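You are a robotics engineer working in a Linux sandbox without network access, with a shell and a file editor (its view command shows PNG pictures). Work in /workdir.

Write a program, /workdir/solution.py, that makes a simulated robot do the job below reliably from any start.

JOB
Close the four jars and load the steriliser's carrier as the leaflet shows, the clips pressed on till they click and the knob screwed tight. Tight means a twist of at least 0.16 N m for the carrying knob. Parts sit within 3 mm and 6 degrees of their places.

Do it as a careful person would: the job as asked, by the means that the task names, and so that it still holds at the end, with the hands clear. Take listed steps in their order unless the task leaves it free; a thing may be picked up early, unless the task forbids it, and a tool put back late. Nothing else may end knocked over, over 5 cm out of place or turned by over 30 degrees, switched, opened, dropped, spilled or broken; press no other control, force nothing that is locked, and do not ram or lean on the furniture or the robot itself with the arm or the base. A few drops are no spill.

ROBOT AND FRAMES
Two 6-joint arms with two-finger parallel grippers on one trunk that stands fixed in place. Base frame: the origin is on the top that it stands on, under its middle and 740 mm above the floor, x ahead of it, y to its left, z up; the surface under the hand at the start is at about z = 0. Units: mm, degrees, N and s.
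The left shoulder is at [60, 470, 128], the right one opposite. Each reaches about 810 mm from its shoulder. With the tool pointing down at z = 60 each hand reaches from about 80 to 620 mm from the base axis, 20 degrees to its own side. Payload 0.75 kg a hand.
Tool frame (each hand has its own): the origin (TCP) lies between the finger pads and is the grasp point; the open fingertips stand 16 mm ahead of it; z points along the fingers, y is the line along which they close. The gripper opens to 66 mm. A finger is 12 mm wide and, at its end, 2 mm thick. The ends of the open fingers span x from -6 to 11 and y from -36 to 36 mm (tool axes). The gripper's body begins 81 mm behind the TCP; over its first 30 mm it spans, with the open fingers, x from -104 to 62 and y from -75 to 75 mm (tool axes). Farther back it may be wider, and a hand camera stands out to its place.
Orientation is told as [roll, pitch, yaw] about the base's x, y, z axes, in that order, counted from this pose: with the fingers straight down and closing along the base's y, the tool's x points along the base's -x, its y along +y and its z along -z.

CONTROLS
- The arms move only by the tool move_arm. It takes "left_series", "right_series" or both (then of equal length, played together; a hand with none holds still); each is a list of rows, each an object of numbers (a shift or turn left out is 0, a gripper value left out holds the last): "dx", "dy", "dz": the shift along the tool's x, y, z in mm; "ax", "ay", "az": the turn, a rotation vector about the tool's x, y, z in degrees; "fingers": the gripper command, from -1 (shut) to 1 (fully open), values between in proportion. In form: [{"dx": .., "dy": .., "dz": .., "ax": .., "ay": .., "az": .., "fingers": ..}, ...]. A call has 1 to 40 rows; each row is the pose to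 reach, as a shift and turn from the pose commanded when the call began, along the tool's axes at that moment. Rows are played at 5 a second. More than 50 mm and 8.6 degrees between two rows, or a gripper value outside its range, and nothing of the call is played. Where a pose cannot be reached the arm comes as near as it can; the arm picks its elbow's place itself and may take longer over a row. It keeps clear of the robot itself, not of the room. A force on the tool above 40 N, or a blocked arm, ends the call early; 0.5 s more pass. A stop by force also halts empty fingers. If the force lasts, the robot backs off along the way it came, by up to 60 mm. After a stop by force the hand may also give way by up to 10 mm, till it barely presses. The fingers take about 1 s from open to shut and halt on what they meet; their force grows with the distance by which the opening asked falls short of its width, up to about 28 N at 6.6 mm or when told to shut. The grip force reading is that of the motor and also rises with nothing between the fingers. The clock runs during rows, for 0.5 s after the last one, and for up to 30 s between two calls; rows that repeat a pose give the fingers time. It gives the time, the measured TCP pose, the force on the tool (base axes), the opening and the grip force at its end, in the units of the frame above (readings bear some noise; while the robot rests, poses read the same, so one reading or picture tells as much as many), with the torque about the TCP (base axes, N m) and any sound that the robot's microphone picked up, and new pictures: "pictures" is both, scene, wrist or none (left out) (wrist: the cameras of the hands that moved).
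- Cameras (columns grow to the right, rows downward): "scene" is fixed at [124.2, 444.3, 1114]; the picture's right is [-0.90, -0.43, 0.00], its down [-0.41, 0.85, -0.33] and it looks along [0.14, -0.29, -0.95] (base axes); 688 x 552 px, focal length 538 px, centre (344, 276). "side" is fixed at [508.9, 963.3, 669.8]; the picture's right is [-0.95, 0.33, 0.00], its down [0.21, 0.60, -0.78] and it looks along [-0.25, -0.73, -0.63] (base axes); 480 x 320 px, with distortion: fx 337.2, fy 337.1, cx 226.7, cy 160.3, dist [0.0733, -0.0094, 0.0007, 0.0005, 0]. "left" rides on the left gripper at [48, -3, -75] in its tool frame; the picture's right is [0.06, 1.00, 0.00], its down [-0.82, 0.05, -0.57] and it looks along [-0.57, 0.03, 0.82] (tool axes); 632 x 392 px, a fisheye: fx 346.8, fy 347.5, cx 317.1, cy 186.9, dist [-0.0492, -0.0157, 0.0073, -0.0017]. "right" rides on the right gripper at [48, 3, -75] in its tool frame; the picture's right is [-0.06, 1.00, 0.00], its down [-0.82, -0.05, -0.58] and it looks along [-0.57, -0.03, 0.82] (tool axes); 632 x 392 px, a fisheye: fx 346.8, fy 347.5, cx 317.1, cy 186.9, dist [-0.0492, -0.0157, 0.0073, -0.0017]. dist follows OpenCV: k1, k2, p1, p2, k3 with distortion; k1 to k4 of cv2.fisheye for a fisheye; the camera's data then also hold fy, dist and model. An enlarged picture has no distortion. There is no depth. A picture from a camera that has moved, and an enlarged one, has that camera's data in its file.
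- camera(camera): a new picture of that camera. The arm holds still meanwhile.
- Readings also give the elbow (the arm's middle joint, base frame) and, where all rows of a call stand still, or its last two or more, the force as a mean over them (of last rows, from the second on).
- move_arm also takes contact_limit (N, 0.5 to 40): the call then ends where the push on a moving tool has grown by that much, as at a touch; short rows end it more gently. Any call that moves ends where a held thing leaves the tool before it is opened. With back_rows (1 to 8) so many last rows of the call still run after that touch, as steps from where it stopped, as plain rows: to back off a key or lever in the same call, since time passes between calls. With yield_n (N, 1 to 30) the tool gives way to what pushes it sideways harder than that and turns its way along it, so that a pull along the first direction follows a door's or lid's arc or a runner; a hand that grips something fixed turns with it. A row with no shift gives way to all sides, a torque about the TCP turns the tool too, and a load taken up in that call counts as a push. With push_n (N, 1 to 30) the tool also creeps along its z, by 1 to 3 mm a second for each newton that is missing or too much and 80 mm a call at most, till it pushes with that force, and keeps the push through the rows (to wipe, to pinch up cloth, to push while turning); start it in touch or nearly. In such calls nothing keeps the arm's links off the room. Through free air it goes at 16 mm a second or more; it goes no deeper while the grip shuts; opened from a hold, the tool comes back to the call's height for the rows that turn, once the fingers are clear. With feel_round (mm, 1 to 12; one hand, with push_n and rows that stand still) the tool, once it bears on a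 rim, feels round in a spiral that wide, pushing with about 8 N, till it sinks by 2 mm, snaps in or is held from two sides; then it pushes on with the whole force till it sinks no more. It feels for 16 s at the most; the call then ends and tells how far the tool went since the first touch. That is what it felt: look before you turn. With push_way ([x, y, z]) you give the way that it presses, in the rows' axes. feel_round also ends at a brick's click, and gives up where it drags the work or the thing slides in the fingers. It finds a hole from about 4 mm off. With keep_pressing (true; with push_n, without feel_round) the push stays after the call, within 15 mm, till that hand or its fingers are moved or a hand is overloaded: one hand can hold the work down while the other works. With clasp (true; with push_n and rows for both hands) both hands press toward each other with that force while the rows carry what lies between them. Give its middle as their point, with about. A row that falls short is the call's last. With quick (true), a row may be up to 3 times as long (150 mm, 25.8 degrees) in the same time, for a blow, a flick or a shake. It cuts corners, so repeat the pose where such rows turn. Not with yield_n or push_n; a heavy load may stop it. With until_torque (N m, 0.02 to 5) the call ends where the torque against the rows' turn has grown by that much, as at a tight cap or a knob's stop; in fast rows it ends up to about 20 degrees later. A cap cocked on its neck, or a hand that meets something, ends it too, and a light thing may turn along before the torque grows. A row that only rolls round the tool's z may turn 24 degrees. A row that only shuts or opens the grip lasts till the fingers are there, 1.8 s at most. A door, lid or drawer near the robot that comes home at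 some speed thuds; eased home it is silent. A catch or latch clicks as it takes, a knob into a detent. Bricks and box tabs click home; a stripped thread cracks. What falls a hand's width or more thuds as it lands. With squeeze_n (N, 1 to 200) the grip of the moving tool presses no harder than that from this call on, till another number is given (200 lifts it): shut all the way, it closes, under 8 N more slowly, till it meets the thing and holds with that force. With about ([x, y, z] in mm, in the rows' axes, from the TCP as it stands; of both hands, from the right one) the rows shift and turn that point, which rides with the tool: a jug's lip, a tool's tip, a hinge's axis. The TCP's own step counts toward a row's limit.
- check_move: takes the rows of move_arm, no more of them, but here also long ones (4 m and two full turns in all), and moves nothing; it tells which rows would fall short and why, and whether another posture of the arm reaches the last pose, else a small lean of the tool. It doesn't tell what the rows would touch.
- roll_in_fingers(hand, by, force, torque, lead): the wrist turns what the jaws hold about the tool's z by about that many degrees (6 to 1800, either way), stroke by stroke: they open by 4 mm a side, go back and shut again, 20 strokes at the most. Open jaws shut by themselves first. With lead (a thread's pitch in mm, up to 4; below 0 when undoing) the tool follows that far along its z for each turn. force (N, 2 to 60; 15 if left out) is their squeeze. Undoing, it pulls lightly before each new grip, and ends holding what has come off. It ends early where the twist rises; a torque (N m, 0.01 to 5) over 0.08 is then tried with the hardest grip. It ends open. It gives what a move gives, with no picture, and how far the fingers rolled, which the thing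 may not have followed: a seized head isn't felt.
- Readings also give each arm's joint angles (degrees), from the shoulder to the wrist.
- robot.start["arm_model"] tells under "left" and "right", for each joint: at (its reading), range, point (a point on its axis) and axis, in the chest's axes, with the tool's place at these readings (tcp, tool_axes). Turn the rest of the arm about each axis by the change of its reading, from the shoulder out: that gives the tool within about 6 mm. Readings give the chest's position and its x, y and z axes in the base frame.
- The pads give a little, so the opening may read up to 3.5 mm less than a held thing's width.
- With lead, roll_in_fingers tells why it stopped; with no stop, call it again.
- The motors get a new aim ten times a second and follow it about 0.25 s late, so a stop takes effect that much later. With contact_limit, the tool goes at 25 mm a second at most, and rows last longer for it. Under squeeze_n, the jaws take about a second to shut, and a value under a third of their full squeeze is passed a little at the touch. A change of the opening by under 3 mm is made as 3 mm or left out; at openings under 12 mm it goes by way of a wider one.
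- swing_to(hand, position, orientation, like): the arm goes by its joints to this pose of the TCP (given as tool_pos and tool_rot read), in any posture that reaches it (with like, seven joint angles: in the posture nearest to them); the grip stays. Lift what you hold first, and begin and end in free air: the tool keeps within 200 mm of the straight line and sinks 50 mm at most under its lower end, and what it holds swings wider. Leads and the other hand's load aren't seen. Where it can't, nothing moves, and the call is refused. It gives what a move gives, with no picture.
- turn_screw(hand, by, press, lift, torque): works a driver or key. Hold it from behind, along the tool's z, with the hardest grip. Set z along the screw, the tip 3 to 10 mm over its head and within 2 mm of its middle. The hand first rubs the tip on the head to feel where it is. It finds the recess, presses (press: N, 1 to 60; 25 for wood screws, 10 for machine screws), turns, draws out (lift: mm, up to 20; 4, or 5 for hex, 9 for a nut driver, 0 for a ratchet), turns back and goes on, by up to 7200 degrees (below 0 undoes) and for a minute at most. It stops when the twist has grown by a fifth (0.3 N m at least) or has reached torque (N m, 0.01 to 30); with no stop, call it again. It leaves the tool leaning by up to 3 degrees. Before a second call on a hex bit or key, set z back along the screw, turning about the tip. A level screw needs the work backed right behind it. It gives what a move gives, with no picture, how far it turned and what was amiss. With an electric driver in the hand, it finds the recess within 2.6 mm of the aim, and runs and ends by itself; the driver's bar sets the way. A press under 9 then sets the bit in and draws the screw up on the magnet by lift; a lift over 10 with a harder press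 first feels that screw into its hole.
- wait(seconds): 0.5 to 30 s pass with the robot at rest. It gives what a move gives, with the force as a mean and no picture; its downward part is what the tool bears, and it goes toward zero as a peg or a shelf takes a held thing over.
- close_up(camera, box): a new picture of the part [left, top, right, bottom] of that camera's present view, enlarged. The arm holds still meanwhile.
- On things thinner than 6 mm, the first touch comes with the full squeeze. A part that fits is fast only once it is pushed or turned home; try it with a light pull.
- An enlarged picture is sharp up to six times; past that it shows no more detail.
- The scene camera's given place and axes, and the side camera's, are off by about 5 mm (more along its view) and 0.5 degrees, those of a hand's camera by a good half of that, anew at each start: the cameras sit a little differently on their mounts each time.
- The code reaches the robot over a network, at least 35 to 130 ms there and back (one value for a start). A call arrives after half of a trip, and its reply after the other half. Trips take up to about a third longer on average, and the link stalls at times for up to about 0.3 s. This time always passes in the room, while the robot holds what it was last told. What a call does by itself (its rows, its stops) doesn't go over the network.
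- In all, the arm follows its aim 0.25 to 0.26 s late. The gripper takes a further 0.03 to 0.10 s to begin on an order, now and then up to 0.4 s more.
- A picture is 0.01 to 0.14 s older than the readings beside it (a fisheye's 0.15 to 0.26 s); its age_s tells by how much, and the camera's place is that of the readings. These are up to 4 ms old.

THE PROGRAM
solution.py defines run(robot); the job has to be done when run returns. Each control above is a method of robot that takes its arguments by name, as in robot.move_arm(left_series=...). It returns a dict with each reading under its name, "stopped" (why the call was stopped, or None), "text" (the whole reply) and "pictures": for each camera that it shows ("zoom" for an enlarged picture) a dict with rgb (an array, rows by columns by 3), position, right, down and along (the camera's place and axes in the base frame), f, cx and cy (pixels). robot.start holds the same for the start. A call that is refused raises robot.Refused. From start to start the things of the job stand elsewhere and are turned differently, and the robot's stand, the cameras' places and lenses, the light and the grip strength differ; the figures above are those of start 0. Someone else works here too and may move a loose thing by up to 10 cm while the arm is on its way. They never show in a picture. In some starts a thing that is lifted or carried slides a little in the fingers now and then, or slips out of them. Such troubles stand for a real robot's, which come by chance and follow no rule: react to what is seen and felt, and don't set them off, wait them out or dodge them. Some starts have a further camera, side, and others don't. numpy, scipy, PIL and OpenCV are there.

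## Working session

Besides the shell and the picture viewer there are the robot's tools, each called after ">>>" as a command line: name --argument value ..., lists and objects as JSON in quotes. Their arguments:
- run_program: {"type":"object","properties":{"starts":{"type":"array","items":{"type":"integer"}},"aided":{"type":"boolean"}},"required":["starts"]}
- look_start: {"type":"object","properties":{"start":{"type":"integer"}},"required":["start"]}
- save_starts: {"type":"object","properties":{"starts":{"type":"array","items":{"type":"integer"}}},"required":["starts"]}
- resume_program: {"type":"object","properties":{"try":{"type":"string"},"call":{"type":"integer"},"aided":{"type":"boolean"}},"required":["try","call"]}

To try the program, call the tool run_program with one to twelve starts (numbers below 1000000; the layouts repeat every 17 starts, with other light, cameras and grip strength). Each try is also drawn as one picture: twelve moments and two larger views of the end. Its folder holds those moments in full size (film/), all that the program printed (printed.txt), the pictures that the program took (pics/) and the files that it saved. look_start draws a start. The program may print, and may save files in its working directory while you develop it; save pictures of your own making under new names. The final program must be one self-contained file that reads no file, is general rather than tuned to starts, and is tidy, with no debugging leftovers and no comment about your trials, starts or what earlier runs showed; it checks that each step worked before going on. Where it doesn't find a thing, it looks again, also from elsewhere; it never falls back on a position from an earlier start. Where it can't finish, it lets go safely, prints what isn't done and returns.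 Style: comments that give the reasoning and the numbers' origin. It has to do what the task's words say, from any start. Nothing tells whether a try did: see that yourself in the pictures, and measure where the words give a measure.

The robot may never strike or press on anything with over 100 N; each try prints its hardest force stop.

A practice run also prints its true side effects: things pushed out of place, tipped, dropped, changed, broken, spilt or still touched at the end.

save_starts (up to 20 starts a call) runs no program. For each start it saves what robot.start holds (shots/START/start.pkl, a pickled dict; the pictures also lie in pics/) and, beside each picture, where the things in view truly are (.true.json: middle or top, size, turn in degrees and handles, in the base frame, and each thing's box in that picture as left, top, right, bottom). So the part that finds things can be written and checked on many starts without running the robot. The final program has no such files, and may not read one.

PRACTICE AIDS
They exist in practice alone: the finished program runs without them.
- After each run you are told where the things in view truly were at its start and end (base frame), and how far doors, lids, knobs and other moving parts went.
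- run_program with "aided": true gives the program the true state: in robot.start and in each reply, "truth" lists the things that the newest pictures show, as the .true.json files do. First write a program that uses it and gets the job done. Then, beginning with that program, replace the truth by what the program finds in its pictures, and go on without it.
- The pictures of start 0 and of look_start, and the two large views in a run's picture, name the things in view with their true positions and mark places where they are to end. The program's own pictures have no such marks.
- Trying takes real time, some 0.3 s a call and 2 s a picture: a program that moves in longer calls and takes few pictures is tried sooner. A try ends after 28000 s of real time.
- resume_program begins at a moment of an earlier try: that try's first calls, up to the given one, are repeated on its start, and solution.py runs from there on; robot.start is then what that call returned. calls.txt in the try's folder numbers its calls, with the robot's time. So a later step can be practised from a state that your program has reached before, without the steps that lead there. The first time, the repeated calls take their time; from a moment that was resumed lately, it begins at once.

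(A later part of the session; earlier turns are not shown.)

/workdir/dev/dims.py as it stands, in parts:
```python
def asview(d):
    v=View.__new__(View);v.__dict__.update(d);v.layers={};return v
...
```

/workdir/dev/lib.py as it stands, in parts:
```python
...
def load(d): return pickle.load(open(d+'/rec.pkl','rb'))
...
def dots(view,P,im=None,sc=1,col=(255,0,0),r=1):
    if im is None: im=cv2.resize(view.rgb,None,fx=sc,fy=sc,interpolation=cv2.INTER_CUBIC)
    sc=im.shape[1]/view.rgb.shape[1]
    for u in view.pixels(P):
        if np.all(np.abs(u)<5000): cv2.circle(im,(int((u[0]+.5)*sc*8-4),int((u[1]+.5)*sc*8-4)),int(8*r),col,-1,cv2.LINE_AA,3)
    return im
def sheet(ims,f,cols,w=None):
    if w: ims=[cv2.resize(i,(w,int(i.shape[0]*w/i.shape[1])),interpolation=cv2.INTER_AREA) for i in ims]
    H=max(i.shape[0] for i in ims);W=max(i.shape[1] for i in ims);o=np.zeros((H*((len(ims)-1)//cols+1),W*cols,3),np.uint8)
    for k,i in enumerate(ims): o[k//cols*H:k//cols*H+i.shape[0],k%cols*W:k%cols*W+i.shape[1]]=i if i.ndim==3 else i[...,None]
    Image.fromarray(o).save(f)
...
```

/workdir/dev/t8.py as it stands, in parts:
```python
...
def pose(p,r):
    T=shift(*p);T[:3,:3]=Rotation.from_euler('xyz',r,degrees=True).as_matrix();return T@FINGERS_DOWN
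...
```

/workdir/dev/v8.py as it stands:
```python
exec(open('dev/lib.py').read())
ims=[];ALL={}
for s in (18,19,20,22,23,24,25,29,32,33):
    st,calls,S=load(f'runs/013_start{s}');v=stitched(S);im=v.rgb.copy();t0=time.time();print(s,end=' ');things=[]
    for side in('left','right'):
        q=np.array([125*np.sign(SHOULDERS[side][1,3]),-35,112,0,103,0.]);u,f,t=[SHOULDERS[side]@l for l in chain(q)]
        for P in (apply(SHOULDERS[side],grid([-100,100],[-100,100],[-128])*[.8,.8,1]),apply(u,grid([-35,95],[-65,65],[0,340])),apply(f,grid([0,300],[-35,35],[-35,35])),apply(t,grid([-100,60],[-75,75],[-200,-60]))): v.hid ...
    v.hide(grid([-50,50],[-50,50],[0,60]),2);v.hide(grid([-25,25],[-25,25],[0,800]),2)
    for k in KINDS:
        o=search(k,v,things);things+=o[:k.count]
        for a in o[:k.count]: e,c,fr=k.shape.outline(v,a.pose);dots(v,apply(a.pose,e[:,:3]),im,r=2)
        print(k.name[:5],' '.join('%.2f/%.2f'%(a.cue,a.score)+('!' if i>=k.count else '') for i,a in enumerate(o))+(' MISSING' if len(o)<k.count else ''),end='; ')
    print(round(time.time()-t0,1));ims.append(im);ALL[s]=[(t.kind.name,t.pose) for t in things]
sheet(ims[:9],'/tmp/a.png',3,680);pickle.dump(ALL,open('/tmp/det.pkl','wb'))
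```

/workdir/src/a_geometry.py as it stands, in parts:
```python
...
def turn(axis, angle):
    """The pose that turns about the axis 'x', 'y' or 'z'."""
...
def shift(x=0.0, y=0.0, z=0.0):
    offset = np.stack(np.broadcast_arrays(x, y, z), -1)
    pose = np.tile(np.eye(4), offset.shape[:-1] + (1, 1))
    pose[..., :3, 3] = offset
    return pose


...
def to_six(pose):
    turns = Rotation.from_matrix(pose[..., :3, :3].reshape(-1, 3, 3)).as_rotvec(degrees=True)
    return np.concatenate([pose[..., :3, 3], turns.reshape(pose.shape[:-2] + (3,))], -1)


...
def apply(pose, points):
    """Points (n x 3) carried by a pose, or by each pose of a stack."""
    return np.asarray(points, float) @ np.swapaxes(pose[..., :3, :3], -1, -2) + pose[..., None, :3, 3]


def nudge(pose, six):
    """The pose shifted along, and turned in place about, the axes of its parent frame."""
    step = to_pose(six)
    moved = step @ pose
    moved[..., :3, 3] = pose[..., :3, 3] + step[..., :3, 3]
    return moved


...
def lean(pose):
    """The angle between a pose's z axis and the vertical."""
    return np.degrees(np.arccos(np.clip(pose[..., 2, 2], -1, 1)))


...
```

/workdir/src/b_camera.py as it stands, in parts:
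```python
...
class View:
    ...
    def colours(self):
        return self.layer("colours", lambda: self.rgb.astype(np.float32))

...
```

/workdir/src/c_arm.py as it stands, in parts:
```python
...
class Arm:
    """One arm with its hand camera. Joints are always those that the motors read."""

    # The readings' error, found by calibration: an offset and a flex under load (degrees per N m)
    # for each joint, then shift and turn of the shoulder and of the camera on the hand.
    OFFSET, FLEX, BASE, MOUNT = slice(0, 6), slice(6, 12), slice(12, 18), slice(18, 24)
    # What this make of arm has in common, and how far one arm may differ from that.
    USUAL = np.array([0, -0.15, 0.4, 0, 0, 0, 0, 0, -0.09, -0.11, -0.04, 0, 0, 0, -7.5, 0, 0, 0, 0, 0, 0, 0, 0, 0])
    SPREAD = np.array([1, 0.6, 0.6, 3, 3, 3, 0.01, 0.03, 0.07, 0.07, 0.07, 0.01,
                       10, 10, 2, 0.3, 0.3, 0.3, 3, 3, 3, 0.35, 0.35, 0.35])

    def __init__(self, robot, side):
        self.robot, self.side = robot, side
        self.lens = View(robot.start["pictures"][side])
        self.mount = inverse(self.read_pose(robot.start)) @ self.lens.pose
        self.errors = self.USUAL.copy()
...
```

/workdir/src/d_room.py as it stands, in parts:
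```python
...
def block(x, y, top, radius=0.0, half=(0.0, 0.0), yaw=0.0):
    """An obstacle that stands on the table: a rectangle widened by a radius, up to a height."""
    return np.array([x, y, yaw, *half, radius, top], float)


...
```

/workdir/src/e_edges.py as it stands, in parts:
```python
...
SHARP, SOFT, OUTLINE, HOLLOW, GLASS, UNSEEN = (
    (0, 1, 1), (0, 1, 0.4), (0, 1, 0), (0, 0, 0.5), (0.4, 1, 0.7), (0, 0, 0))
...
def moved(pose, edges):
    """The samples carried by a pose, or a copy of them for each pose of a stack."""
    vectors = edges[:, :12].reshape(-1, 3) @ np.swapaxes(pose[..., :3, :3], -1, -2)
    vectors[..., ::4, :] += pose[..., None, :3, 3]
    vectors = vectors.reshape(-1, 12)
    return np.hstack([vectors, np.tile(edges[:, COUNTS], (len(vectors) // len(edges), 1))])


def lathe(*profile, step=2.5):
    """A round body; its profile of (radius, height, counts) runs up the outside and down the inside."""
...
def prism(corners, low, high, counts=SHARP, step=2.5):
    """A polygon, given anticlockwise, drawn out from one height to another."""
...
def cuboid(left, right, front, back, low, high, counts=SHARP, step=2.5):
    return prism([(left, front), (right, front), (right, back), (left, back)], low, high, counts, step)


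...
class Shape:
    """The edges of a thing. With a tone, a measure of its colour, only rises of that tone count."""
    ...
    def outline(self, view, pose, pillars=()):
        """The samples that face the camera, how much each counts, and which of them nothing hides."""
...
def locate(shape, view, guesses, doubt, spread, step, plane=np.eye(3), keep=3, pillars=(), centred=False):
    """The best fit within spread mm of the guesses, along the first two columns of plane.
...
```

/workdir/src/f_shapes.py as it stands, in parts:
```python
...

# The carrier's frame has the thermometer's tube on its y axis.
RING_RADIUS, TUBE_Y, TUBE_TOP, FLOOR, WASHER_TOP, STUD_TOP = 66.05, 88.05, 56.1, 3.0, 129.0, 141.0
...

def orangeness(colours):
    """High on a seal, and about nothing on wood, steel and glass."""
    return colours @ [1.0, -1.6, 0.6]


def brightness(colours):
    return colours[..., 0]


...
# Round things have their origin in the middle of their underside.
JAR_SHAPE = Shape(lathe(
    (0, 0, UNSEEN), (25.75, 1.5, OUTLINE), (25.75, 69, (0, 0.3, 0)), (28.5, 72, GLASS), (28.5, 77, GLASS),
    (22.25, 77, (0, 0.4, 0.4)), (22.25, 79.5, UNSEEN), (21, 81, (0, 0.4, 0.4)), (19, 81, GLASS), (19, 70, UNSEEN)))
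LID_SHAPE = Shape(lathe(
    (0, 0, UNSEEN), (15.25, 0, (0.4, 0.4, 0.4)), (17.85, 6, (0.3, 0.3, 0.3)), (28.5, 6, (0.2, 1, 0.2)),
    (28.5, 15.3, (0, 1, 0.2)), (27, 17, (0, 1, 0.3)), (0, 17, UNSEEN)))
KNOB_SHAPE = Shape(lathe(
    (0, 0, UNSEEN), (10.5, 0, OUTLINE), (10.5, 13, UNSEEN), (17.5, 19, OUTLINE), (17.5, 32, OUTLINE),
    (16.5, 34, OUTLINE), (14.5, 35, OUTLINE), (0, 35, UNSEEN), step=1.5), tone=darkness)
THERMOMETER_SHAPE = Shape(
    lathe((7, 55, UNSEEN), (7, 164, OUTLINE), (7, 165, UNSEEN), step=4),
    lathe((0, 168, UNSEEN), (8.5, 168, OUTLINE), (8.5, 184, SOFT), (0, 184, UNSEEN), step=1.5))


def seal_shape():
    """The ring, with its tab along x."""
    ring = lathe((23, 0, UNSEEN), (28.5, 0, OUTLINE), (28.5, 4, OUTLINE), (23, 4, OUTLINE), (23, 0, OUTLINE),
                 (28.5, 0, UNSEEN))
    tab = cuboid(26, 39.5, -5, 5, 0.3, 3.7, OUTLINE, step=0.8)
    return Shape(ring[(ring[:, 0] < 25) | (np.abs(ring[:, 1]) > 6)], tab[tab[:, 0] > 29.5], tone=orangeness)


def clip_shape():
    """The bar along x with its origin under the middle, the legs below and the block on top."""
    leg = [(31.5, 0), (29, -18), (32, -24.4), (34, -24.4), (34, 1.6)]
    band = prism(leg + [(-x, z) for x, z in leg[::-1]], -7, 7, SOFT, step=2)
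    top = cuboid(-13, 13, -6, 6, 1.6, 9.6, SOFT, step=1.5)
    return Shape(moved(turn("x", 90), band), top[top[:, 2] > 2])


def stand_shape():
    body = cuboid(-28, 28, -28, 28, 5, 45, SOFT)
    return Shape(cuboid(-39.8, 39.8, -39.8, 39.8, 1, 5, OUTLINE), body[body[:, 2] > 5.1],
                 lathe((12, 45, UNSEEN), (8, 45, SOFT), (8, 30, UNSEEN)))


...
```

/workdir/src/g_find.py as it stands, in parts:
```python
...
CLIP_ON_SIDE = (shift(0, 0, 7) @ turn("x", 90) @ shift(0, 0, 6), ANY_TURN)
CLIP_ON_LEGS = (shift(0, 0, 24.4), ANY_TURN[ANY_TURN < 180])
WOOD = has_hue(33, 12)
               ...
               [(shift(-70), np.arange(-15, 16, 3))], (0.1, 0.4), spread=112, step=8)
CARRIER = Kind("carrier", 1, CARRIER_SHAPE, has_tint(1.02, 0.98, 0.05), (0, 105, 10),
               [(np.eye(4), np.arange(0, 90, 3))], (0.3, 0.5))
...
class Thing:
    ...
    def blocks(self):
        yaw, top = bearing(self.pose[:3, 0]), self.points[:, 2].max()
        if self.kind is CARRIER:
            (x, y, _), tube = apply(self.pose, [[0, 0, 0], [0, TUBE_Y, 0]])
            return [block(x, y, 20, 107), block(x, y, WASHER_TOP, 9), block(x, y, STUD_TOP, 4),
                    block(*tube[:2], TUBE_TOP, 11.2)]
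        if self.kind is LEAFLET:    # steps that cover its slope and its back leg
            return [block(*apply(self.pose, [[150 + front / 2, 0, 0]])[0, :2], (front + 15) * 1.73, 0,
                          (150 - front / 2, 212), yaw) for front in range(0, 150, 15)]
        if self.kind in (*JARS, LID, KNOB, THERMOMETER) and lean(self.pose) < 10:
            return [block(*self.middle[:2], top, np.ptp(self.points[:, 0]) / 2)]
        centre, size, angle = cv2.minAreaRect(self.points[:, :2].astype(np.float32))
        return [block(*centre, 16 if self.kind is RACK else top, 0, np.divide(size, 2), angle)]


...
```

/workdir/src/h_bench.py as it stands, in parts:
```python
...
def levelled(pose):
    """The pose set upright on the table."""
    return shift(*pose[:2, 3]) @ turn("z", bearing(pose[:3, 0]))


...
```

View /tmp/a.png

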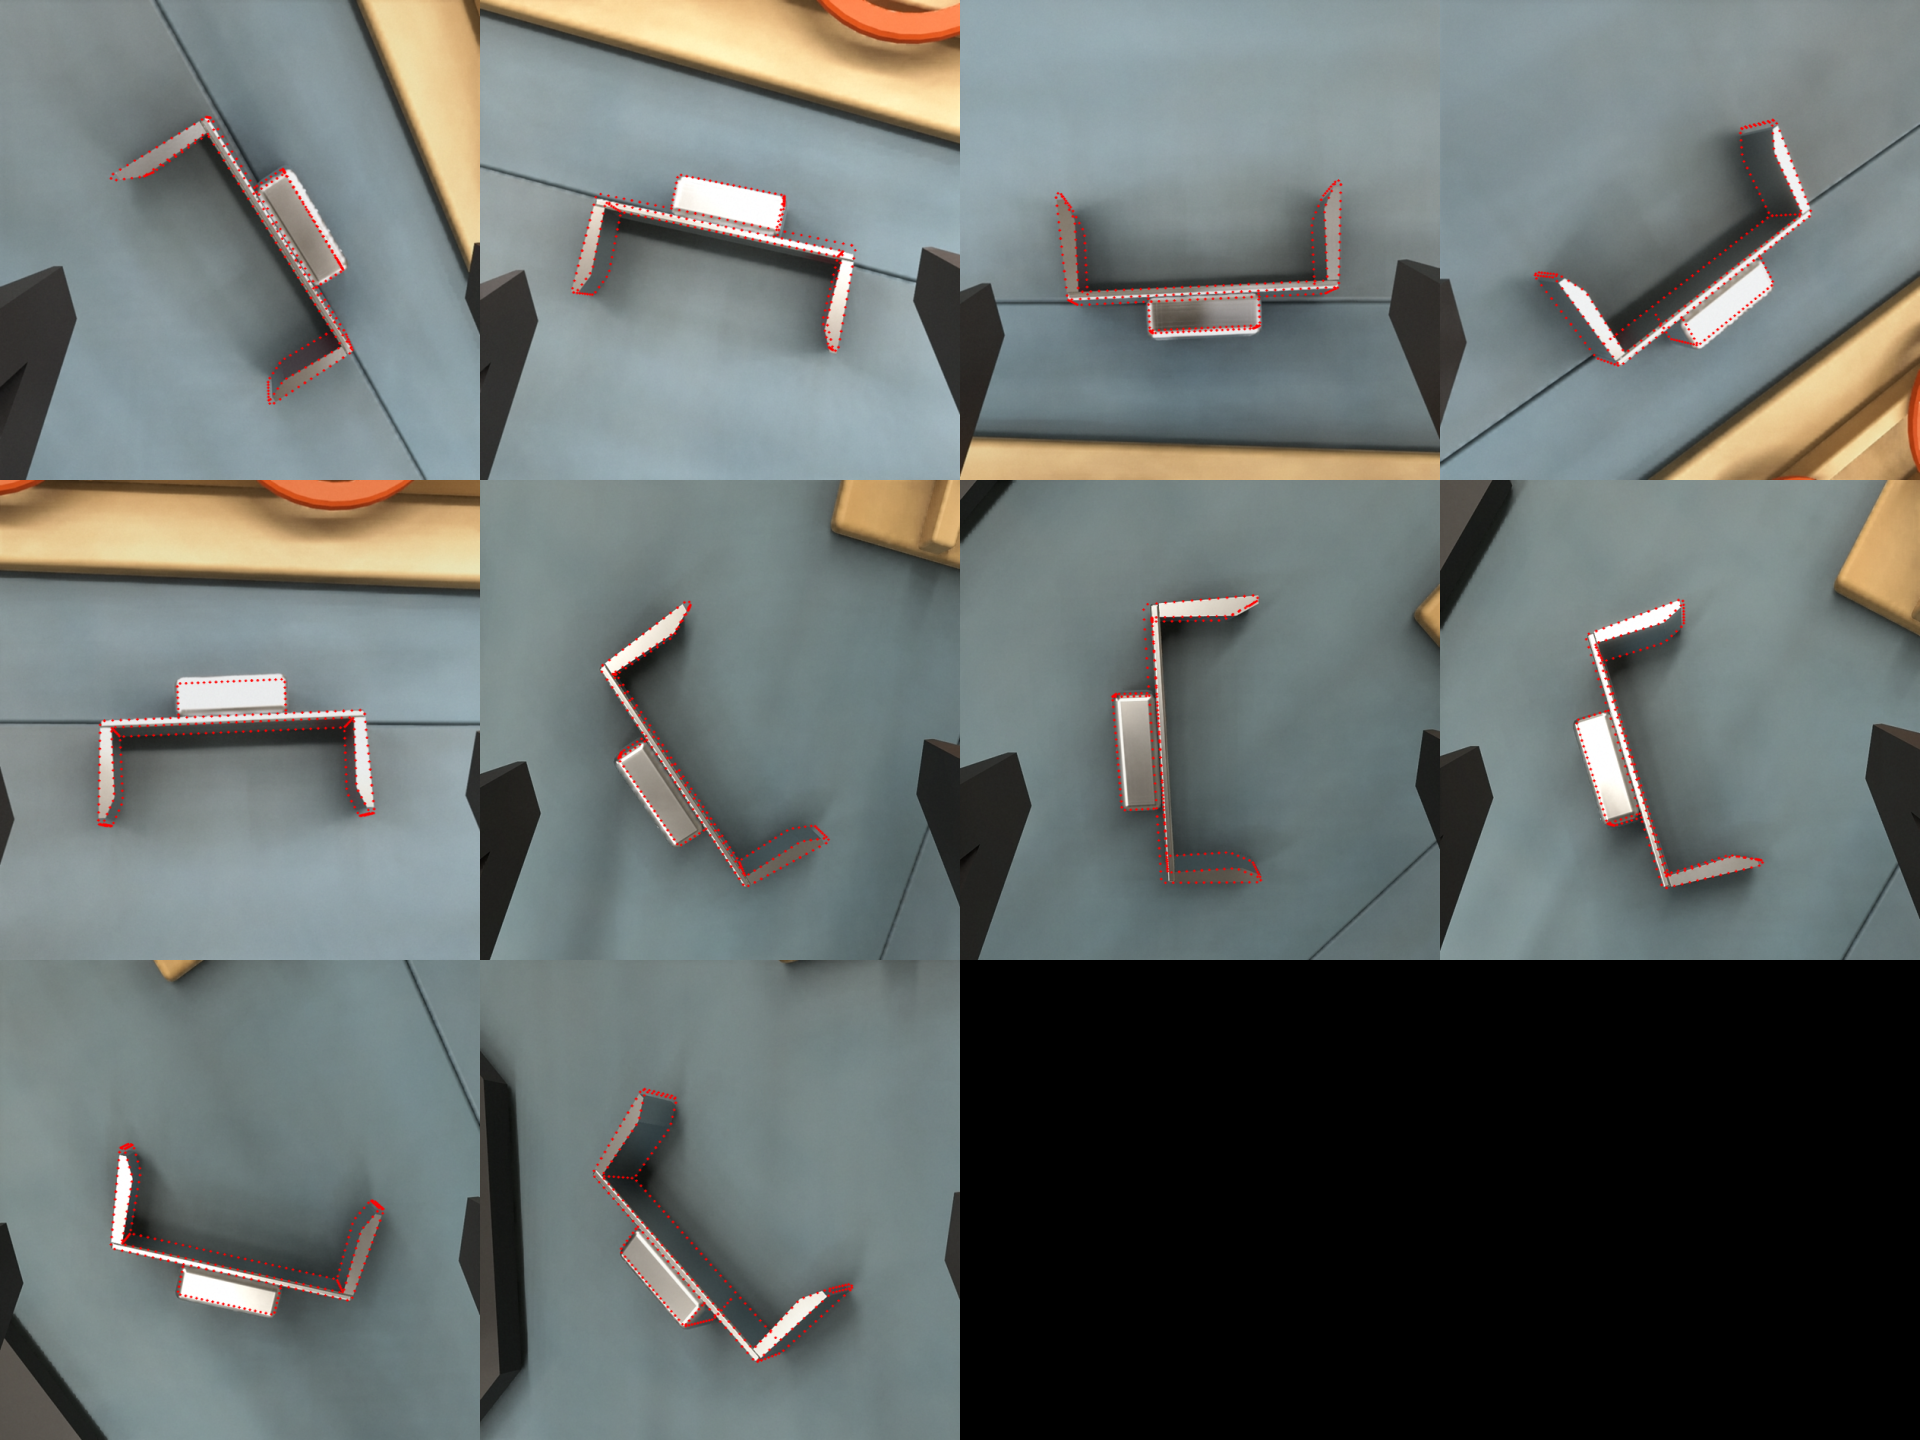

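```bash
cd /workdir; f=$(ls shots/0/*scene*.true.json shots/0/pics/*scene*.true.json 2>/dev/null | head -1); python3 -c "
import json,sys
d=json.load(open('$f'))
for t in (d if isinstance(d,list) else d.get('things',d)): print(t)
" | cut -c1-260
```

```text
{'name': 'jar carrier', 'centre': [374.0, 45.0, 74.0], 'size': [214.0, 214.0, 147.0], 'yaw': -92.0, 'tilt': 0, 'foot_top_z': [0.0, 147.0], 'box': [268, 191, 363, 282]}
{'name': 'cherry jar', 'centre': [193.0, 301.0, 41.0], 'size': [57.0, 57.0, 81.0], 'yaw': -99.0, 'tilt': 0, 'foot_top_z': [0.0, 81.0], 'box': [330, 356, 353, 388]}
{'name': 'rubber seal', 'centre': [223.0, -137.0, 18.0], 'size': [68.0, 57.0, 4.0], 'yaw': 178.0, 'tilt': 0, 'foot_top_z': [16.0, 20.0], 'box': [395, 182, 424, 205]}
{'name': 'glass lid', 'centre': [552.0, 182.0, 9.0], 'size': [57.0, 57.0, 17.0], 'yaw': 3.0, 'tilt': 0, 'foot_top_z': [0.0, 17.0], 'box': [202, 257, 227, 269]}
{'name': 'bean jar', 'centre': [488.0, 333.0, 41.0], 'size': [57.0, 57.0, 81.0], 'yaw': 152.0, 'tilt': 0, 'foot_top_z': [0.0, 81.0], 'box': [183, 308, 218, 342]}
{'name': 'rubber seal', 'centre': [220.0, -221.0, 18.0], 'size': [68.0, 57.0, 4.0], 'yaw': 178.0, 'tilt': 0, 'foot_top_z': [16.0, 20.0], 'box': [411, 154, 439, 176]}
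{'name': 'glass lid', 'centre': [178.0, 41.0, 9.0], 'size': [57.0, 57.0, 17.0], 'yaw': 155.0, 'tilt': 0, 'foot_top_z': [0.0, 17.0], 'box': [383, 257, 410, 283]}
{'name': 'mirabelle jar', 'centre': [474.0, 588.0, 41.0], 'size': [57.0, 57.0, 81.0], 'yaw': 169.0, 'tilt': 0, 'foot_top_z': [0.0, 81.0], 'box': [119, 430, 161, 463]}
{'name': 'rubber seal', 'centre': [217.0, -305.0, 18.0], 'size': [68.0, 57.0, 4.0], 'yaw': 178.0, 'tilt': 0, 'foot_top_z': [16.0, 20.0], 'box': [426, 126, 454, 147]}
{'name': 'glass lid', 'centre': [425.0, 451.0, 9.0], 'size': [57.0, 57.0, 17.0], 'yaw': 24.0, 'tilt': 0, 'foot_top_z': [0.0, 17.0], 'box': [189, 379, 218, 409]}
{'name': 'damson jar', 'centre': [554.0, 74.0, 41.0], 'size': [57.0, 57.0, 81.0], 'yaw': 128.0, 'tilt': 0, 'foot_top_z': [0.0, 81.0], 'box': [219, 190, 250, 227]}
{'name': 'rubber seal', 'centre': [214.0, -389.0, 18.0], 'size': [68.0, 57.0, 4.0], 'yaw': 178.0, 'tilt': 0, 'foot_top_z': [16.0, 20.0], 'box': [440, 100, 468, 120]}
{'name': 'glass lid', 'centre': [209.0, 419.0, 9.0], 'size': [57.0, 57.0, 17.0], 'yaw': 134.0, 'tilt': 0, 'foot_top_z': [0.0, 17.0], 'box': [292, 411, 319, 441]}
{'name': 'preserving thermometer', 'centre': [573.0, -157.0, 98.0], 'size': [17.0, 17.0, 184.0], 'yaw': -92.0, 'tilt': 0, 'foot_top_z': [6.0, 190.0], 'box': [264, 80, 279, 127]}
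{'name': 'spring clip', 'centre': [649.0, -237.0, 7.0], 'size': [68.0, 14.0, 34.0], 'yaw': 86.0, 'tilt': 90, 'foot_top_z': [0.0, 14.0], 'box': [256, 85, 279, 111]}
{'name': 'spring clip', 'centre': [551.0, -19.0, 7.0], 'size': [68.0, 14.0, 34.0], 'yaw': -44.0, 'tilt': 90, 'foot_top_z': [0.0, 14.0], 'box': [247, 169, 268, 199]}
```

```bash
cd /workdir; python3 - <<'E'
import re
s=open('src/f_shapes.py').read()
a=s.index("# The carrier's frame has");b=s.index("def orangeness")
s=s[:a]+'''# The carrier's frame has the thermometer's tube on its y axis. Its tray stands on feet, 6 mm high.
RING_RADIUS, RING_TOP, TUBE_Y, TUBE_TOP = 66.05, 26.0, 88.05, 62.1
FLOOR, WASHER_TOP, STUD_TOP = 9.0, 135.0, 147.0
CARRIER_SHAPE = Shape(
    lathe((0, 6, UNSEEN), (107, 6, (0, 0.3, 0)), (107, 22, SHARP), (102.9, 22, SHARP), (102.9, FLOOR, UNSEEN), step=6),
    moved(turn("z", [45, 135, 225, 315]) @ shift(RING_RADIUS),
          lathe((29.8, FLOOR, UNSEEN), (29.8, RING_TOP, SHARP), (27.9, RING_TOP, SHARP), (27.9, FLOOR, HOLLOW),
                (0, FLOOR, UNSEEN), step=4)),
    moved(shift(0, TUBE_Y), lathe((11.2, RING_TOP, UNSEEN), (11.2, TUBE_TOP, SHARP), (9.65, TUBE_TOP, SHARP),
                                  (9.65, FLOOR, UNSEEN), step=2)),
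    lathe((3.95, 46, UNSEEN), (3.95, 121, OUTLINE), (3.95, 122, UNSEEN), step=5),
    lathe((0, 132, UNSEEN), (9, 132, OUTLINE), (9, 134.4, SOFT), (3.9, WASHER_TOP, UNSEEN), (3.9, 146, OUTLINE),
          (3, STUD_TOP, SOFT), (0, STUD_TOP, UNSEEN), step=1.5))


'''+s[b:]
a=s.index("JAR_SHAPE =");b=s.index("def stand_shape")
s=s[:a]+'''JAR_SHAPE = Shape(lathe(
    (0, 0, UNSEEN), (25.7, 1.8, OUTLINE), (25.7, 68, (0, 0.3, 0)), (28.6, 72, GLASS), (28.6, 77, GLASS),
    (22.3, 77, (0, 0.4, 0.4)), (22.3, 79.5, UNSEEN), (21.1, 80.7, (0, 0.4, 0.4)), (19.8, 80.7, GLASS),
    (19.8, 70, UNSEEN)))
LID_SHAPE = Shape(lathe(
    (0, 0, UNSEEN), (15.5, 0, (0.4, 0.4, 0.4)), (18.2, 6.9, (0.3, 0.3, 0.3)), (28.5, 6.9, (0.2, 1, 0.2)),
    (28.5, 15.4, (0, 1, 0.2)), (27, 17, (0, 1, 0.3)), (0, 17, UNSEEN)))
KNOB_SHAPE = Shape(lathe(
    (0, 0, UNSEEN), (11.7, 0, (0, 0.3, 0)), (11.7, 13, UNSEEN), (17.2, 15.6, OUTLINE), (18, 28.7, OUTLINE),
    (17.5, 30.4, OUTLINE), (15, 32, OUTLINE), (0, 32, UNSEEN), step=1.5), tone=darkness)
THERMOMETER_SHAPE = Shape(
    lathe((7.3, 55, UNSEEN), (7.3, 163, OUTLINE), (7.3, 164, UNSEEN), step=4),
    lathe((0, 166.6, UNSEEN), (8.3, 166.6, OUTLINE), (8.3, 184, SOFT), (0, 184, UNSEEN), step=1.5))


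def seal_shape():
    """The ring, with its tab along x."""
    ring = lathe((23.1, 0.4, UNSEEN), (28.6, 0.4, OUTLINE), (28.6, 2.8, OUTLINE), (23.1, 2.8, OUTLINE),
                 (23.1, 0.4, OUTLINE), (28.6, 0.4, UNSEEN))
    tab = cuboid(26, 39.3, -5, 5, 1, 2.4, OUTLINE, step=0.8)
    return Shape(ring[(ring[:, 0] < 25) | (np.abs(ring[:, 1]) > 6)], tab[tab[:, 0] > 29.5], tone=orangeness)


def clip_shape():
    """The bar along x with its origin under the middle, the legs below and the block on top."""
    leg = [(29.8, 0), (29.8, -17), (32.8, -23.4), (34, -23.4), (32.4, 1.6)]
    band = prism(leg + [(-x, z) for x, z in leg[::-1]], -7, 7, SOFT, step=2)
    top = cuboid(-13.1, 13.1, -6.8, 6.8, 1.6, 10.4, SOFT, step=1.5)
    return Shape(moved(turn("x", 90), band), top[top[:, 2] > 2])


'''+s[b:]
open('src/f_shapes.py','w').write(s)
s=open('src/c_arm.py').read()
s=s.replace("0, 0, 0, -7.5, 0, 0, 0, 0, 0, 0, 0, 0, 0])","0, 0, 0, -0.5, 0, 0, 0, 0, 0, 0, 0, 0, 0])")
s=s.replace("np.array([0, -0.15, 0.4, 0, 0, 0, 0, 0, -0.09, -0.11, -0.04, 0, 0, 0, -0.5, 0, 0, 0, 0, 0, 0, 0, 0, 0])","np.array([0, -0.1, 0.25, 0, 0, 0, 0, 0, -0.06, -0.08, -0.02, 0, *[0] * 12])")
open('src/c_arm.py','w').write(s)
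s=open('src/g_find.py').read()
s=s.replace("shift(0, 0, 24.4)","shift(0, 0, 23.4)").replace("block(x, y, 20, 107)","block(x, y, RING_TOP, 107)").replace("(0, 105, 10)","(0, 105, 16)")
open('src/g_find.py','w').write(s)
E
grep -n USUAL src/c_arm.py | head -2
cat > dev/d3.py <<'E'
exec(open('dev/lib.py').read());exec(open('dev/dims.py').read())
L=[(s,n,p,asview(d)) for s,n,p,d in pickle.load(open('/tmp/looks.pkl','rb'))]
ims=[]
for s,n,p,v in L:
    v.pose=shift(0,0,6)@v.pose
    if n=='cherry jar':
        g=shift(0,0,6)@p
        G=[nudge(g,[0,0,z,0,0,a]) for z in (0,-3) for a in (0,-4,4,-8,8)]
        t=time.time();f=locate(JAR_SHAPE,v,G,[3,3,2,1,1,4],20,1,keep=4);print(to_six(f.pose),f.pose[:3,2],f.score,time.time()-t)
        e,c,fr=JAR_SHAPE.outline(v,f.pose);ims.append(dots(v,apply(f.pose,e[:,:3])))
sheet(ims,'/tmp/a.png',3,500)
E
python3 dev/d3.py
```

```text
128:    USUAL = np.array([0, -0.1, 0.25, 0, 0, 0, 0, 0, -0.06, -0.08, -0.02, 0, *[0] * 12])
136:        self.errors = self.USUAL.copy()
[167.08 639.06  27.5  -64.04  70.16  66.26] [0.09 1.   0.03] 0.3539667546370985 0.3294363021850586
[163.27 641.81  25.64 -61.5   71.69  63.53] [0.15 0.99 0.03] 0.4387069807736451 0.29473161697387695
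[164.01 639.13  26.66 -67.66  68.6   69.34] [0.01 1.   0.02] 0.4171875888319169 0.291656494140625
```

View /tmp/a.png

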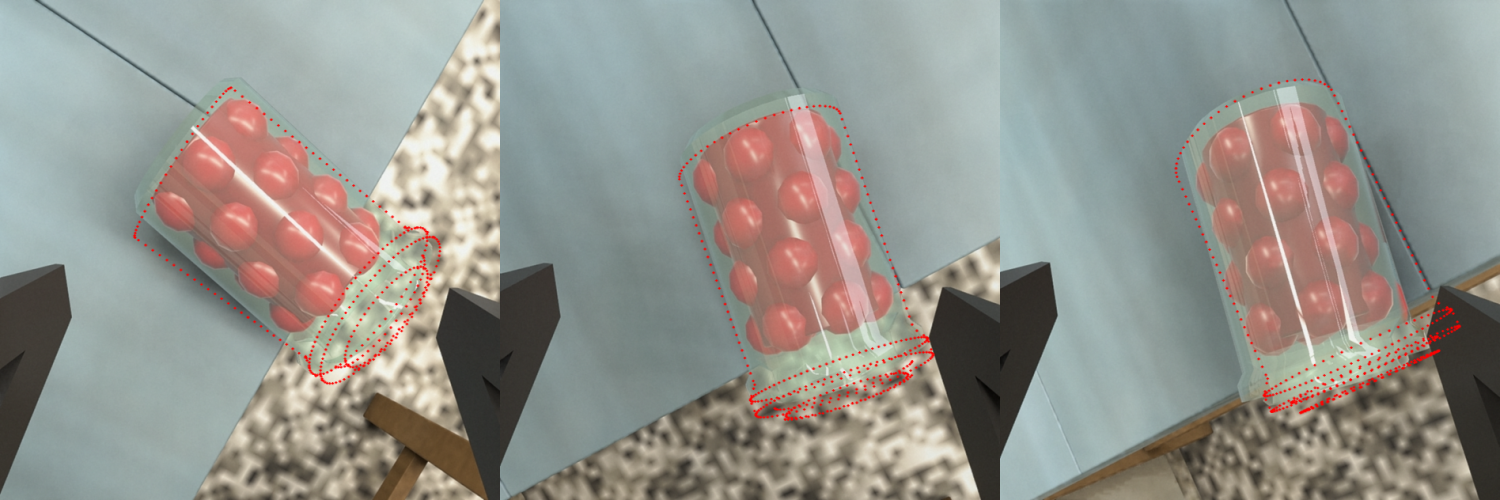

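```bash
cd /workdir; cat > dev/d4.py <<'E'
exec(open('dev/lib.py').read());exec(open('dev/dims.py').read())
L=[(s,n,p,asview(d)) for s,n,p,d in pickle.load(open('/tmp/looks.pkl','rb'))]
ims=[]
for s,n,p,v in L:
    if 'jar' in n and not(n=='mirabelle jar' and s==26):
        c=cv2.GaussianBlur(v.colours,(0,0),1.2);t=(c@[-.3,1,-.7])/(c[...,1]+10)*140;t-=np.median(t)
        ims.append((100+12*t).clip(0,255).astype(np.uint8))
sheet(ims[:15],'/tmp/a.png',5,320)
E
python3 dev/d4.py
```

```text
(no output)
```

View /tmp/a.png

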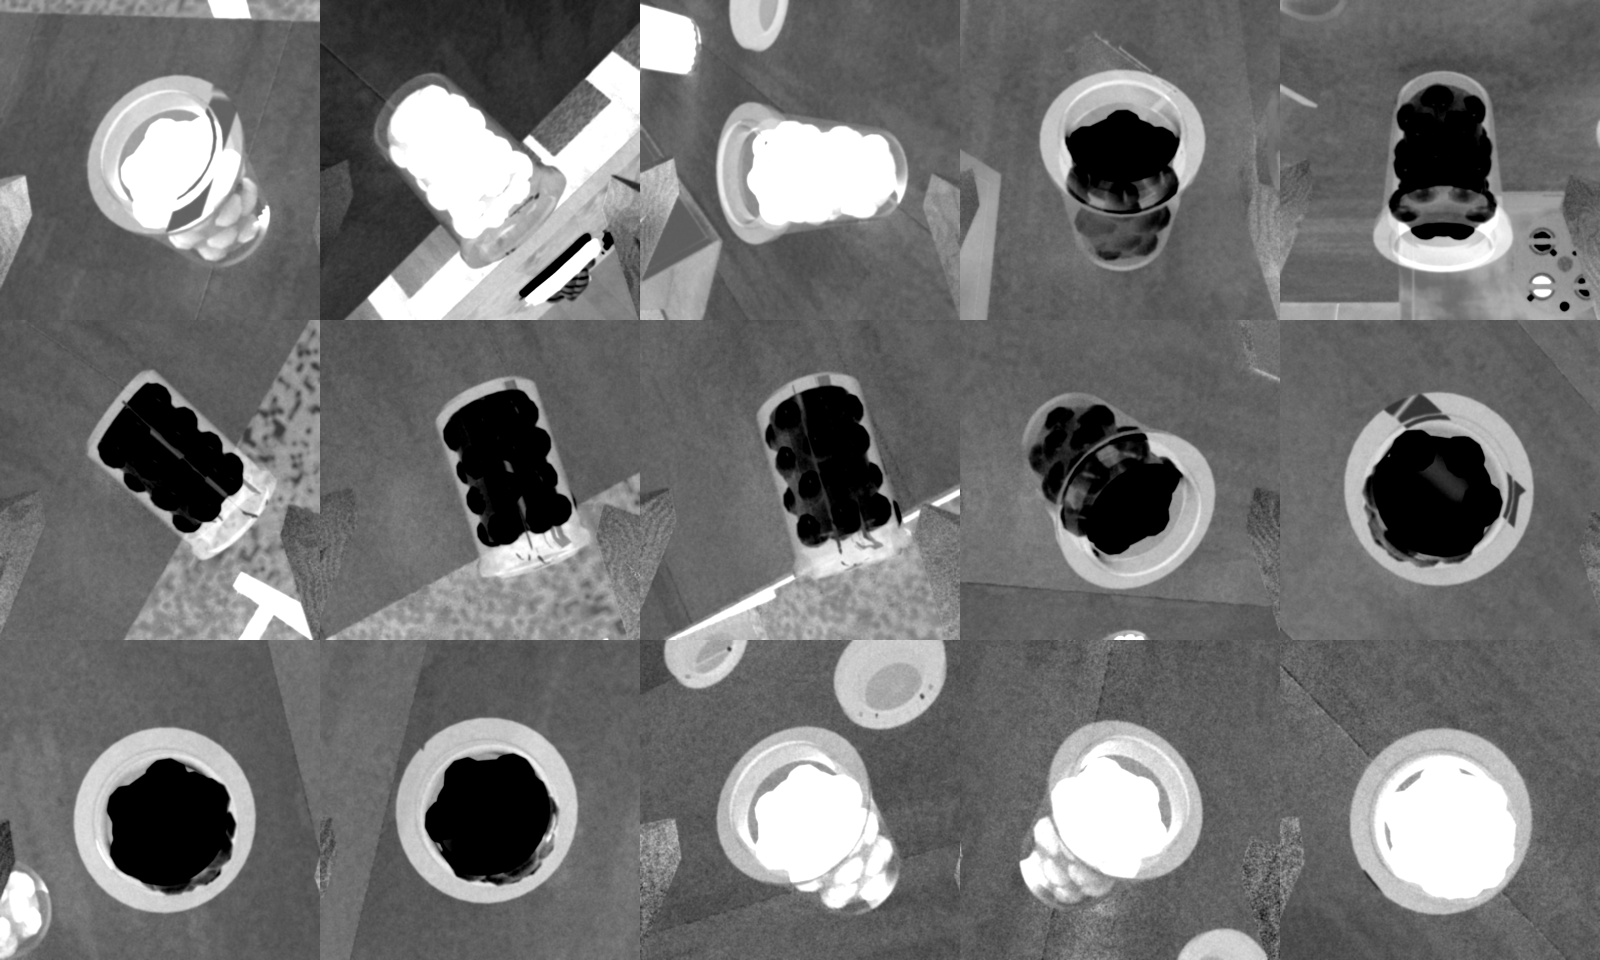

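```bash
cd /workdir; python3 - <<'E'
s=open('src/f_shapes.py').read()
a=s.index("JAR_SHAPE =");b=s.index("LID_SHAPE")
s=s[:a]+'''JAR_SHAPE = Shape(lathe(
    (0, 0, UNSEEN), (24, 0, (0, 0.6, 0)), (25.7, 2.5, (0, 0.6, 0)), (25.7, 68, (0, 0.1, 0)), (28.6, 72, OUTLINE),
    (28.6, 77, OUTLINE), (0, 77, UNSEEN)), tone=greenness)
'''+s[b:]
s=s.replace('''def brightness(''','''def greenness(colours):
    """Clear glass hardly differs in brightness from what lies behind it, but it tints it green."""
    tint = cv2.GaussianBlur(colours @ np.float32([-0.3, 1, -0.7]) / (colours[..., 1] + 10), (0, 0), 0.8)
    return np.clip(1200 * (tint - np.median(tint[::4, ::4])), -70, 150)


def brightness(''')
open('src/f_shapes.py','w').write(s)
E
cat > dev/d3.py <<'E'
exec(open('dev/lib.py').read());exec(open('dev/dims.py').read())
L=[(s,n,p,asview(d)) for s,n,p,d in pickle.load(open('/tmp/looks.pkl','rb'))]
ims=[]
for s,n,p,v in L:
    v.pose=shift(0,0,6)@v.pose
    if 'jar' in n:
        g=shift(0,0,6)@p
        if lean(g)<10: g=levelled(g)
        G=[nudge(g,[0,0,z,0,0,a]) for z in (0,) for a in ((0,-4,4,-8,8) if n=='cherry jar' else (0,))]
        t=time.time();f=locate(JAR_SHAPE,v,G,[3,3,2,1,1,4],20,1,keep=4);print(s,n,to_six(f.pose),f.pose[:3,2],round(f.score,2))
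        e,c,fr=JAR_SHAPE.outline(v,f.pose);ims.append(dots(v,apply(f.pose,e[:,:3])))
sheet(ims[:8]+ims[-4:],'/tmp/a.png',4,400)
E
python3 dev/d3.py; python3 dev/v8.py | grep -o "^[0-9]* \|cherr[^;]*;\|bean[^;]*;\|mirab[^;]*;\|damso[^;]*;\|clip[^;]*;" | tr '\n' ' ' | sed 's/clip[^;]*;/&\n/g'
```

```text
17 mirabelle jar [469.15 601.33  -0.22  -0.32  -1.05  -2.44] [-0.02  0.01  1.  ] 0.57
17 mirabelle jar [470.23 615.38   0.3    0.65   0.13  -1.  ] [ 0.   -0.01  1.  ] 0.33
17 mirabelle jar [469.74 600.43   0.84   0.3   -0.02  -0.72] [-0.   -0.01  1.  ] 0.72
17 damson jar [550.46  86.48   0.84  -0.2   -0.24   0.41] [-0.  0.  1.] 0.73
17 damson jar [551.12  87.19   0.89   0.11   0.06   0.27] [ 0. -0.  1.] 0.77
22 cherry jar [159.68 637.54  26.72 -59.87  73.8   60.61] [0.21 0.98 0.01] 0.44
22 cherry jar [159.47 639.28  29.62 -60.49  72.69  62.2 ] [0.18 0.98 0.03] 0.45
22 cherry jar [161.2  639.69  29.73 -60.25  72.34  62.28] [0.18 0.98 0.03] 0.37
22 damson jar [237.51 354.85   0.6    0.2   -0.21   2.11] [-0. -0.  1.] 0.71
22 damson jar [236.51 354.39   0.46   0.06   0.33   0.22] [ 0.01 -0.    1.  ] 0.51
26 mirabelle jar [543.57 335.2    0.05   0.42  -0.08  -0.85] [-0.   -0.01  1.  ] 0.09
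26 mirabelle jar [543.81 332.78   0.31   0.16  -0.17  -1.03] [-0. -0.  1.] 0.1
26 mirabelle jar [536.79 314.43   0.87   0.1    0.15  -0.96] [ 0. -0.  1.] 0.12
26 damson jar [378.04 342.22   0.69  -0.     0.13  -0.86] [0. 0. 1.] 0.98
26 damson jar [378.21 342.11   0.42   0.09   0.36  -0.41] [ 0.01 -0.    1.  ] 0.56
30 mirabelle jar [142.46 237.15   0.31   0.26  -0.17  -2.21] [-0. -0.  1.] 0.59
30 mirabelle jar [142.42 236.76   0.5   -0.08  -0.04  -2.66] [-0.  0.  1.] 0.55
30 mirabelle jar [141.9  236.24   0.66  -0.36   0.09  -0.76] [0.   0.01 1.  ] 0.59
30 damson jar [439.04 413.56   0.55   0.52   0.18   0.1 ] [ 0.   -0.01  1.  ] 0.75
30 damson jar [439.52 414.29   0.9    0.25  -0.46   0.42] [-0.01 -0.    1.  ] 0.72
18  cherr 0.57/0.63; bean  0.66/0.67; mirab  MISSING; damso  MISSING; clip 0.46/0.80 0.38/0.78 0.41/0.71 0.37/0.72 0.34/0.49!;
 19  cherr 0.71/0.60; bean  0.50/0.63; mirab 0.78/0.62; damso 0.43/0.64; clip 0.44/0.90 0.38/0.78 0.36/0.73 0.34/0.73;
 20  cherr  MISSING; bean  0.71/0.68; mirab 0.74/0.63; damso 0.38/0.66; clip 0.42/0.70 0.37/0.69 0.39/0.67 0.35/0.67;
 22  cherr  MISSING; bean  0.68/0.76; mirab 0.72/0.63; damso 0.48/0.60; clip 0.42/0.83 0.36/0.74 0.33/0.70 0.37/0.49 0.36/0.48!;
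 23  cherr  MISSING; bean  0.60/0.62; mirab 0.71/0.63; damso 0.48/0.62; clip 0.40/0.78 0.38/0.76 0.31/0.75 0.32/0.70 0.30/0.52!;
 24  cherr 0.74/0.63; bean  0.71/0.68; mirab 0.74/0.62; damso 0.46/0.57; clip 0.42/0.84 0.44/0.82 0.43/0.75 0.37/0.75;
 25  cherr  MISSING; bean  0.70/0.60; mirab 0.70/0.57; damso 0.39/0.55; clip 0.33/0.92 0.39/0.79 0.37/0.78 0.34/0.76;
 29  cherr 0.65/0.66; bean  0.69/0.63; mirab 0.78/0.66; damso 0.47/0.63; clip 0.43/0.83 0.39/0.82 0.34/0.78 0.31/0.70 0.32/0.51!;
 32  cherr 0.70/0.63; bean  0.50/0.69; mirab 0.77/0.63; damso 0.52/0.57; clip 0.37/0.85 0.37/0.81 0.43/0.73 0.29/0.74;
 33  cherr 0.62/0.60; bean  0.73/0.68; mirab  MISSING; damso 0.42/0.67; clip 0.35/0.83 0.33/0.78 0.35/0.73 0.37/0.71;
 
```

```bash
cd /workdir; python3 dev/d3.py >/dev/null
```

```text
(no output)
```

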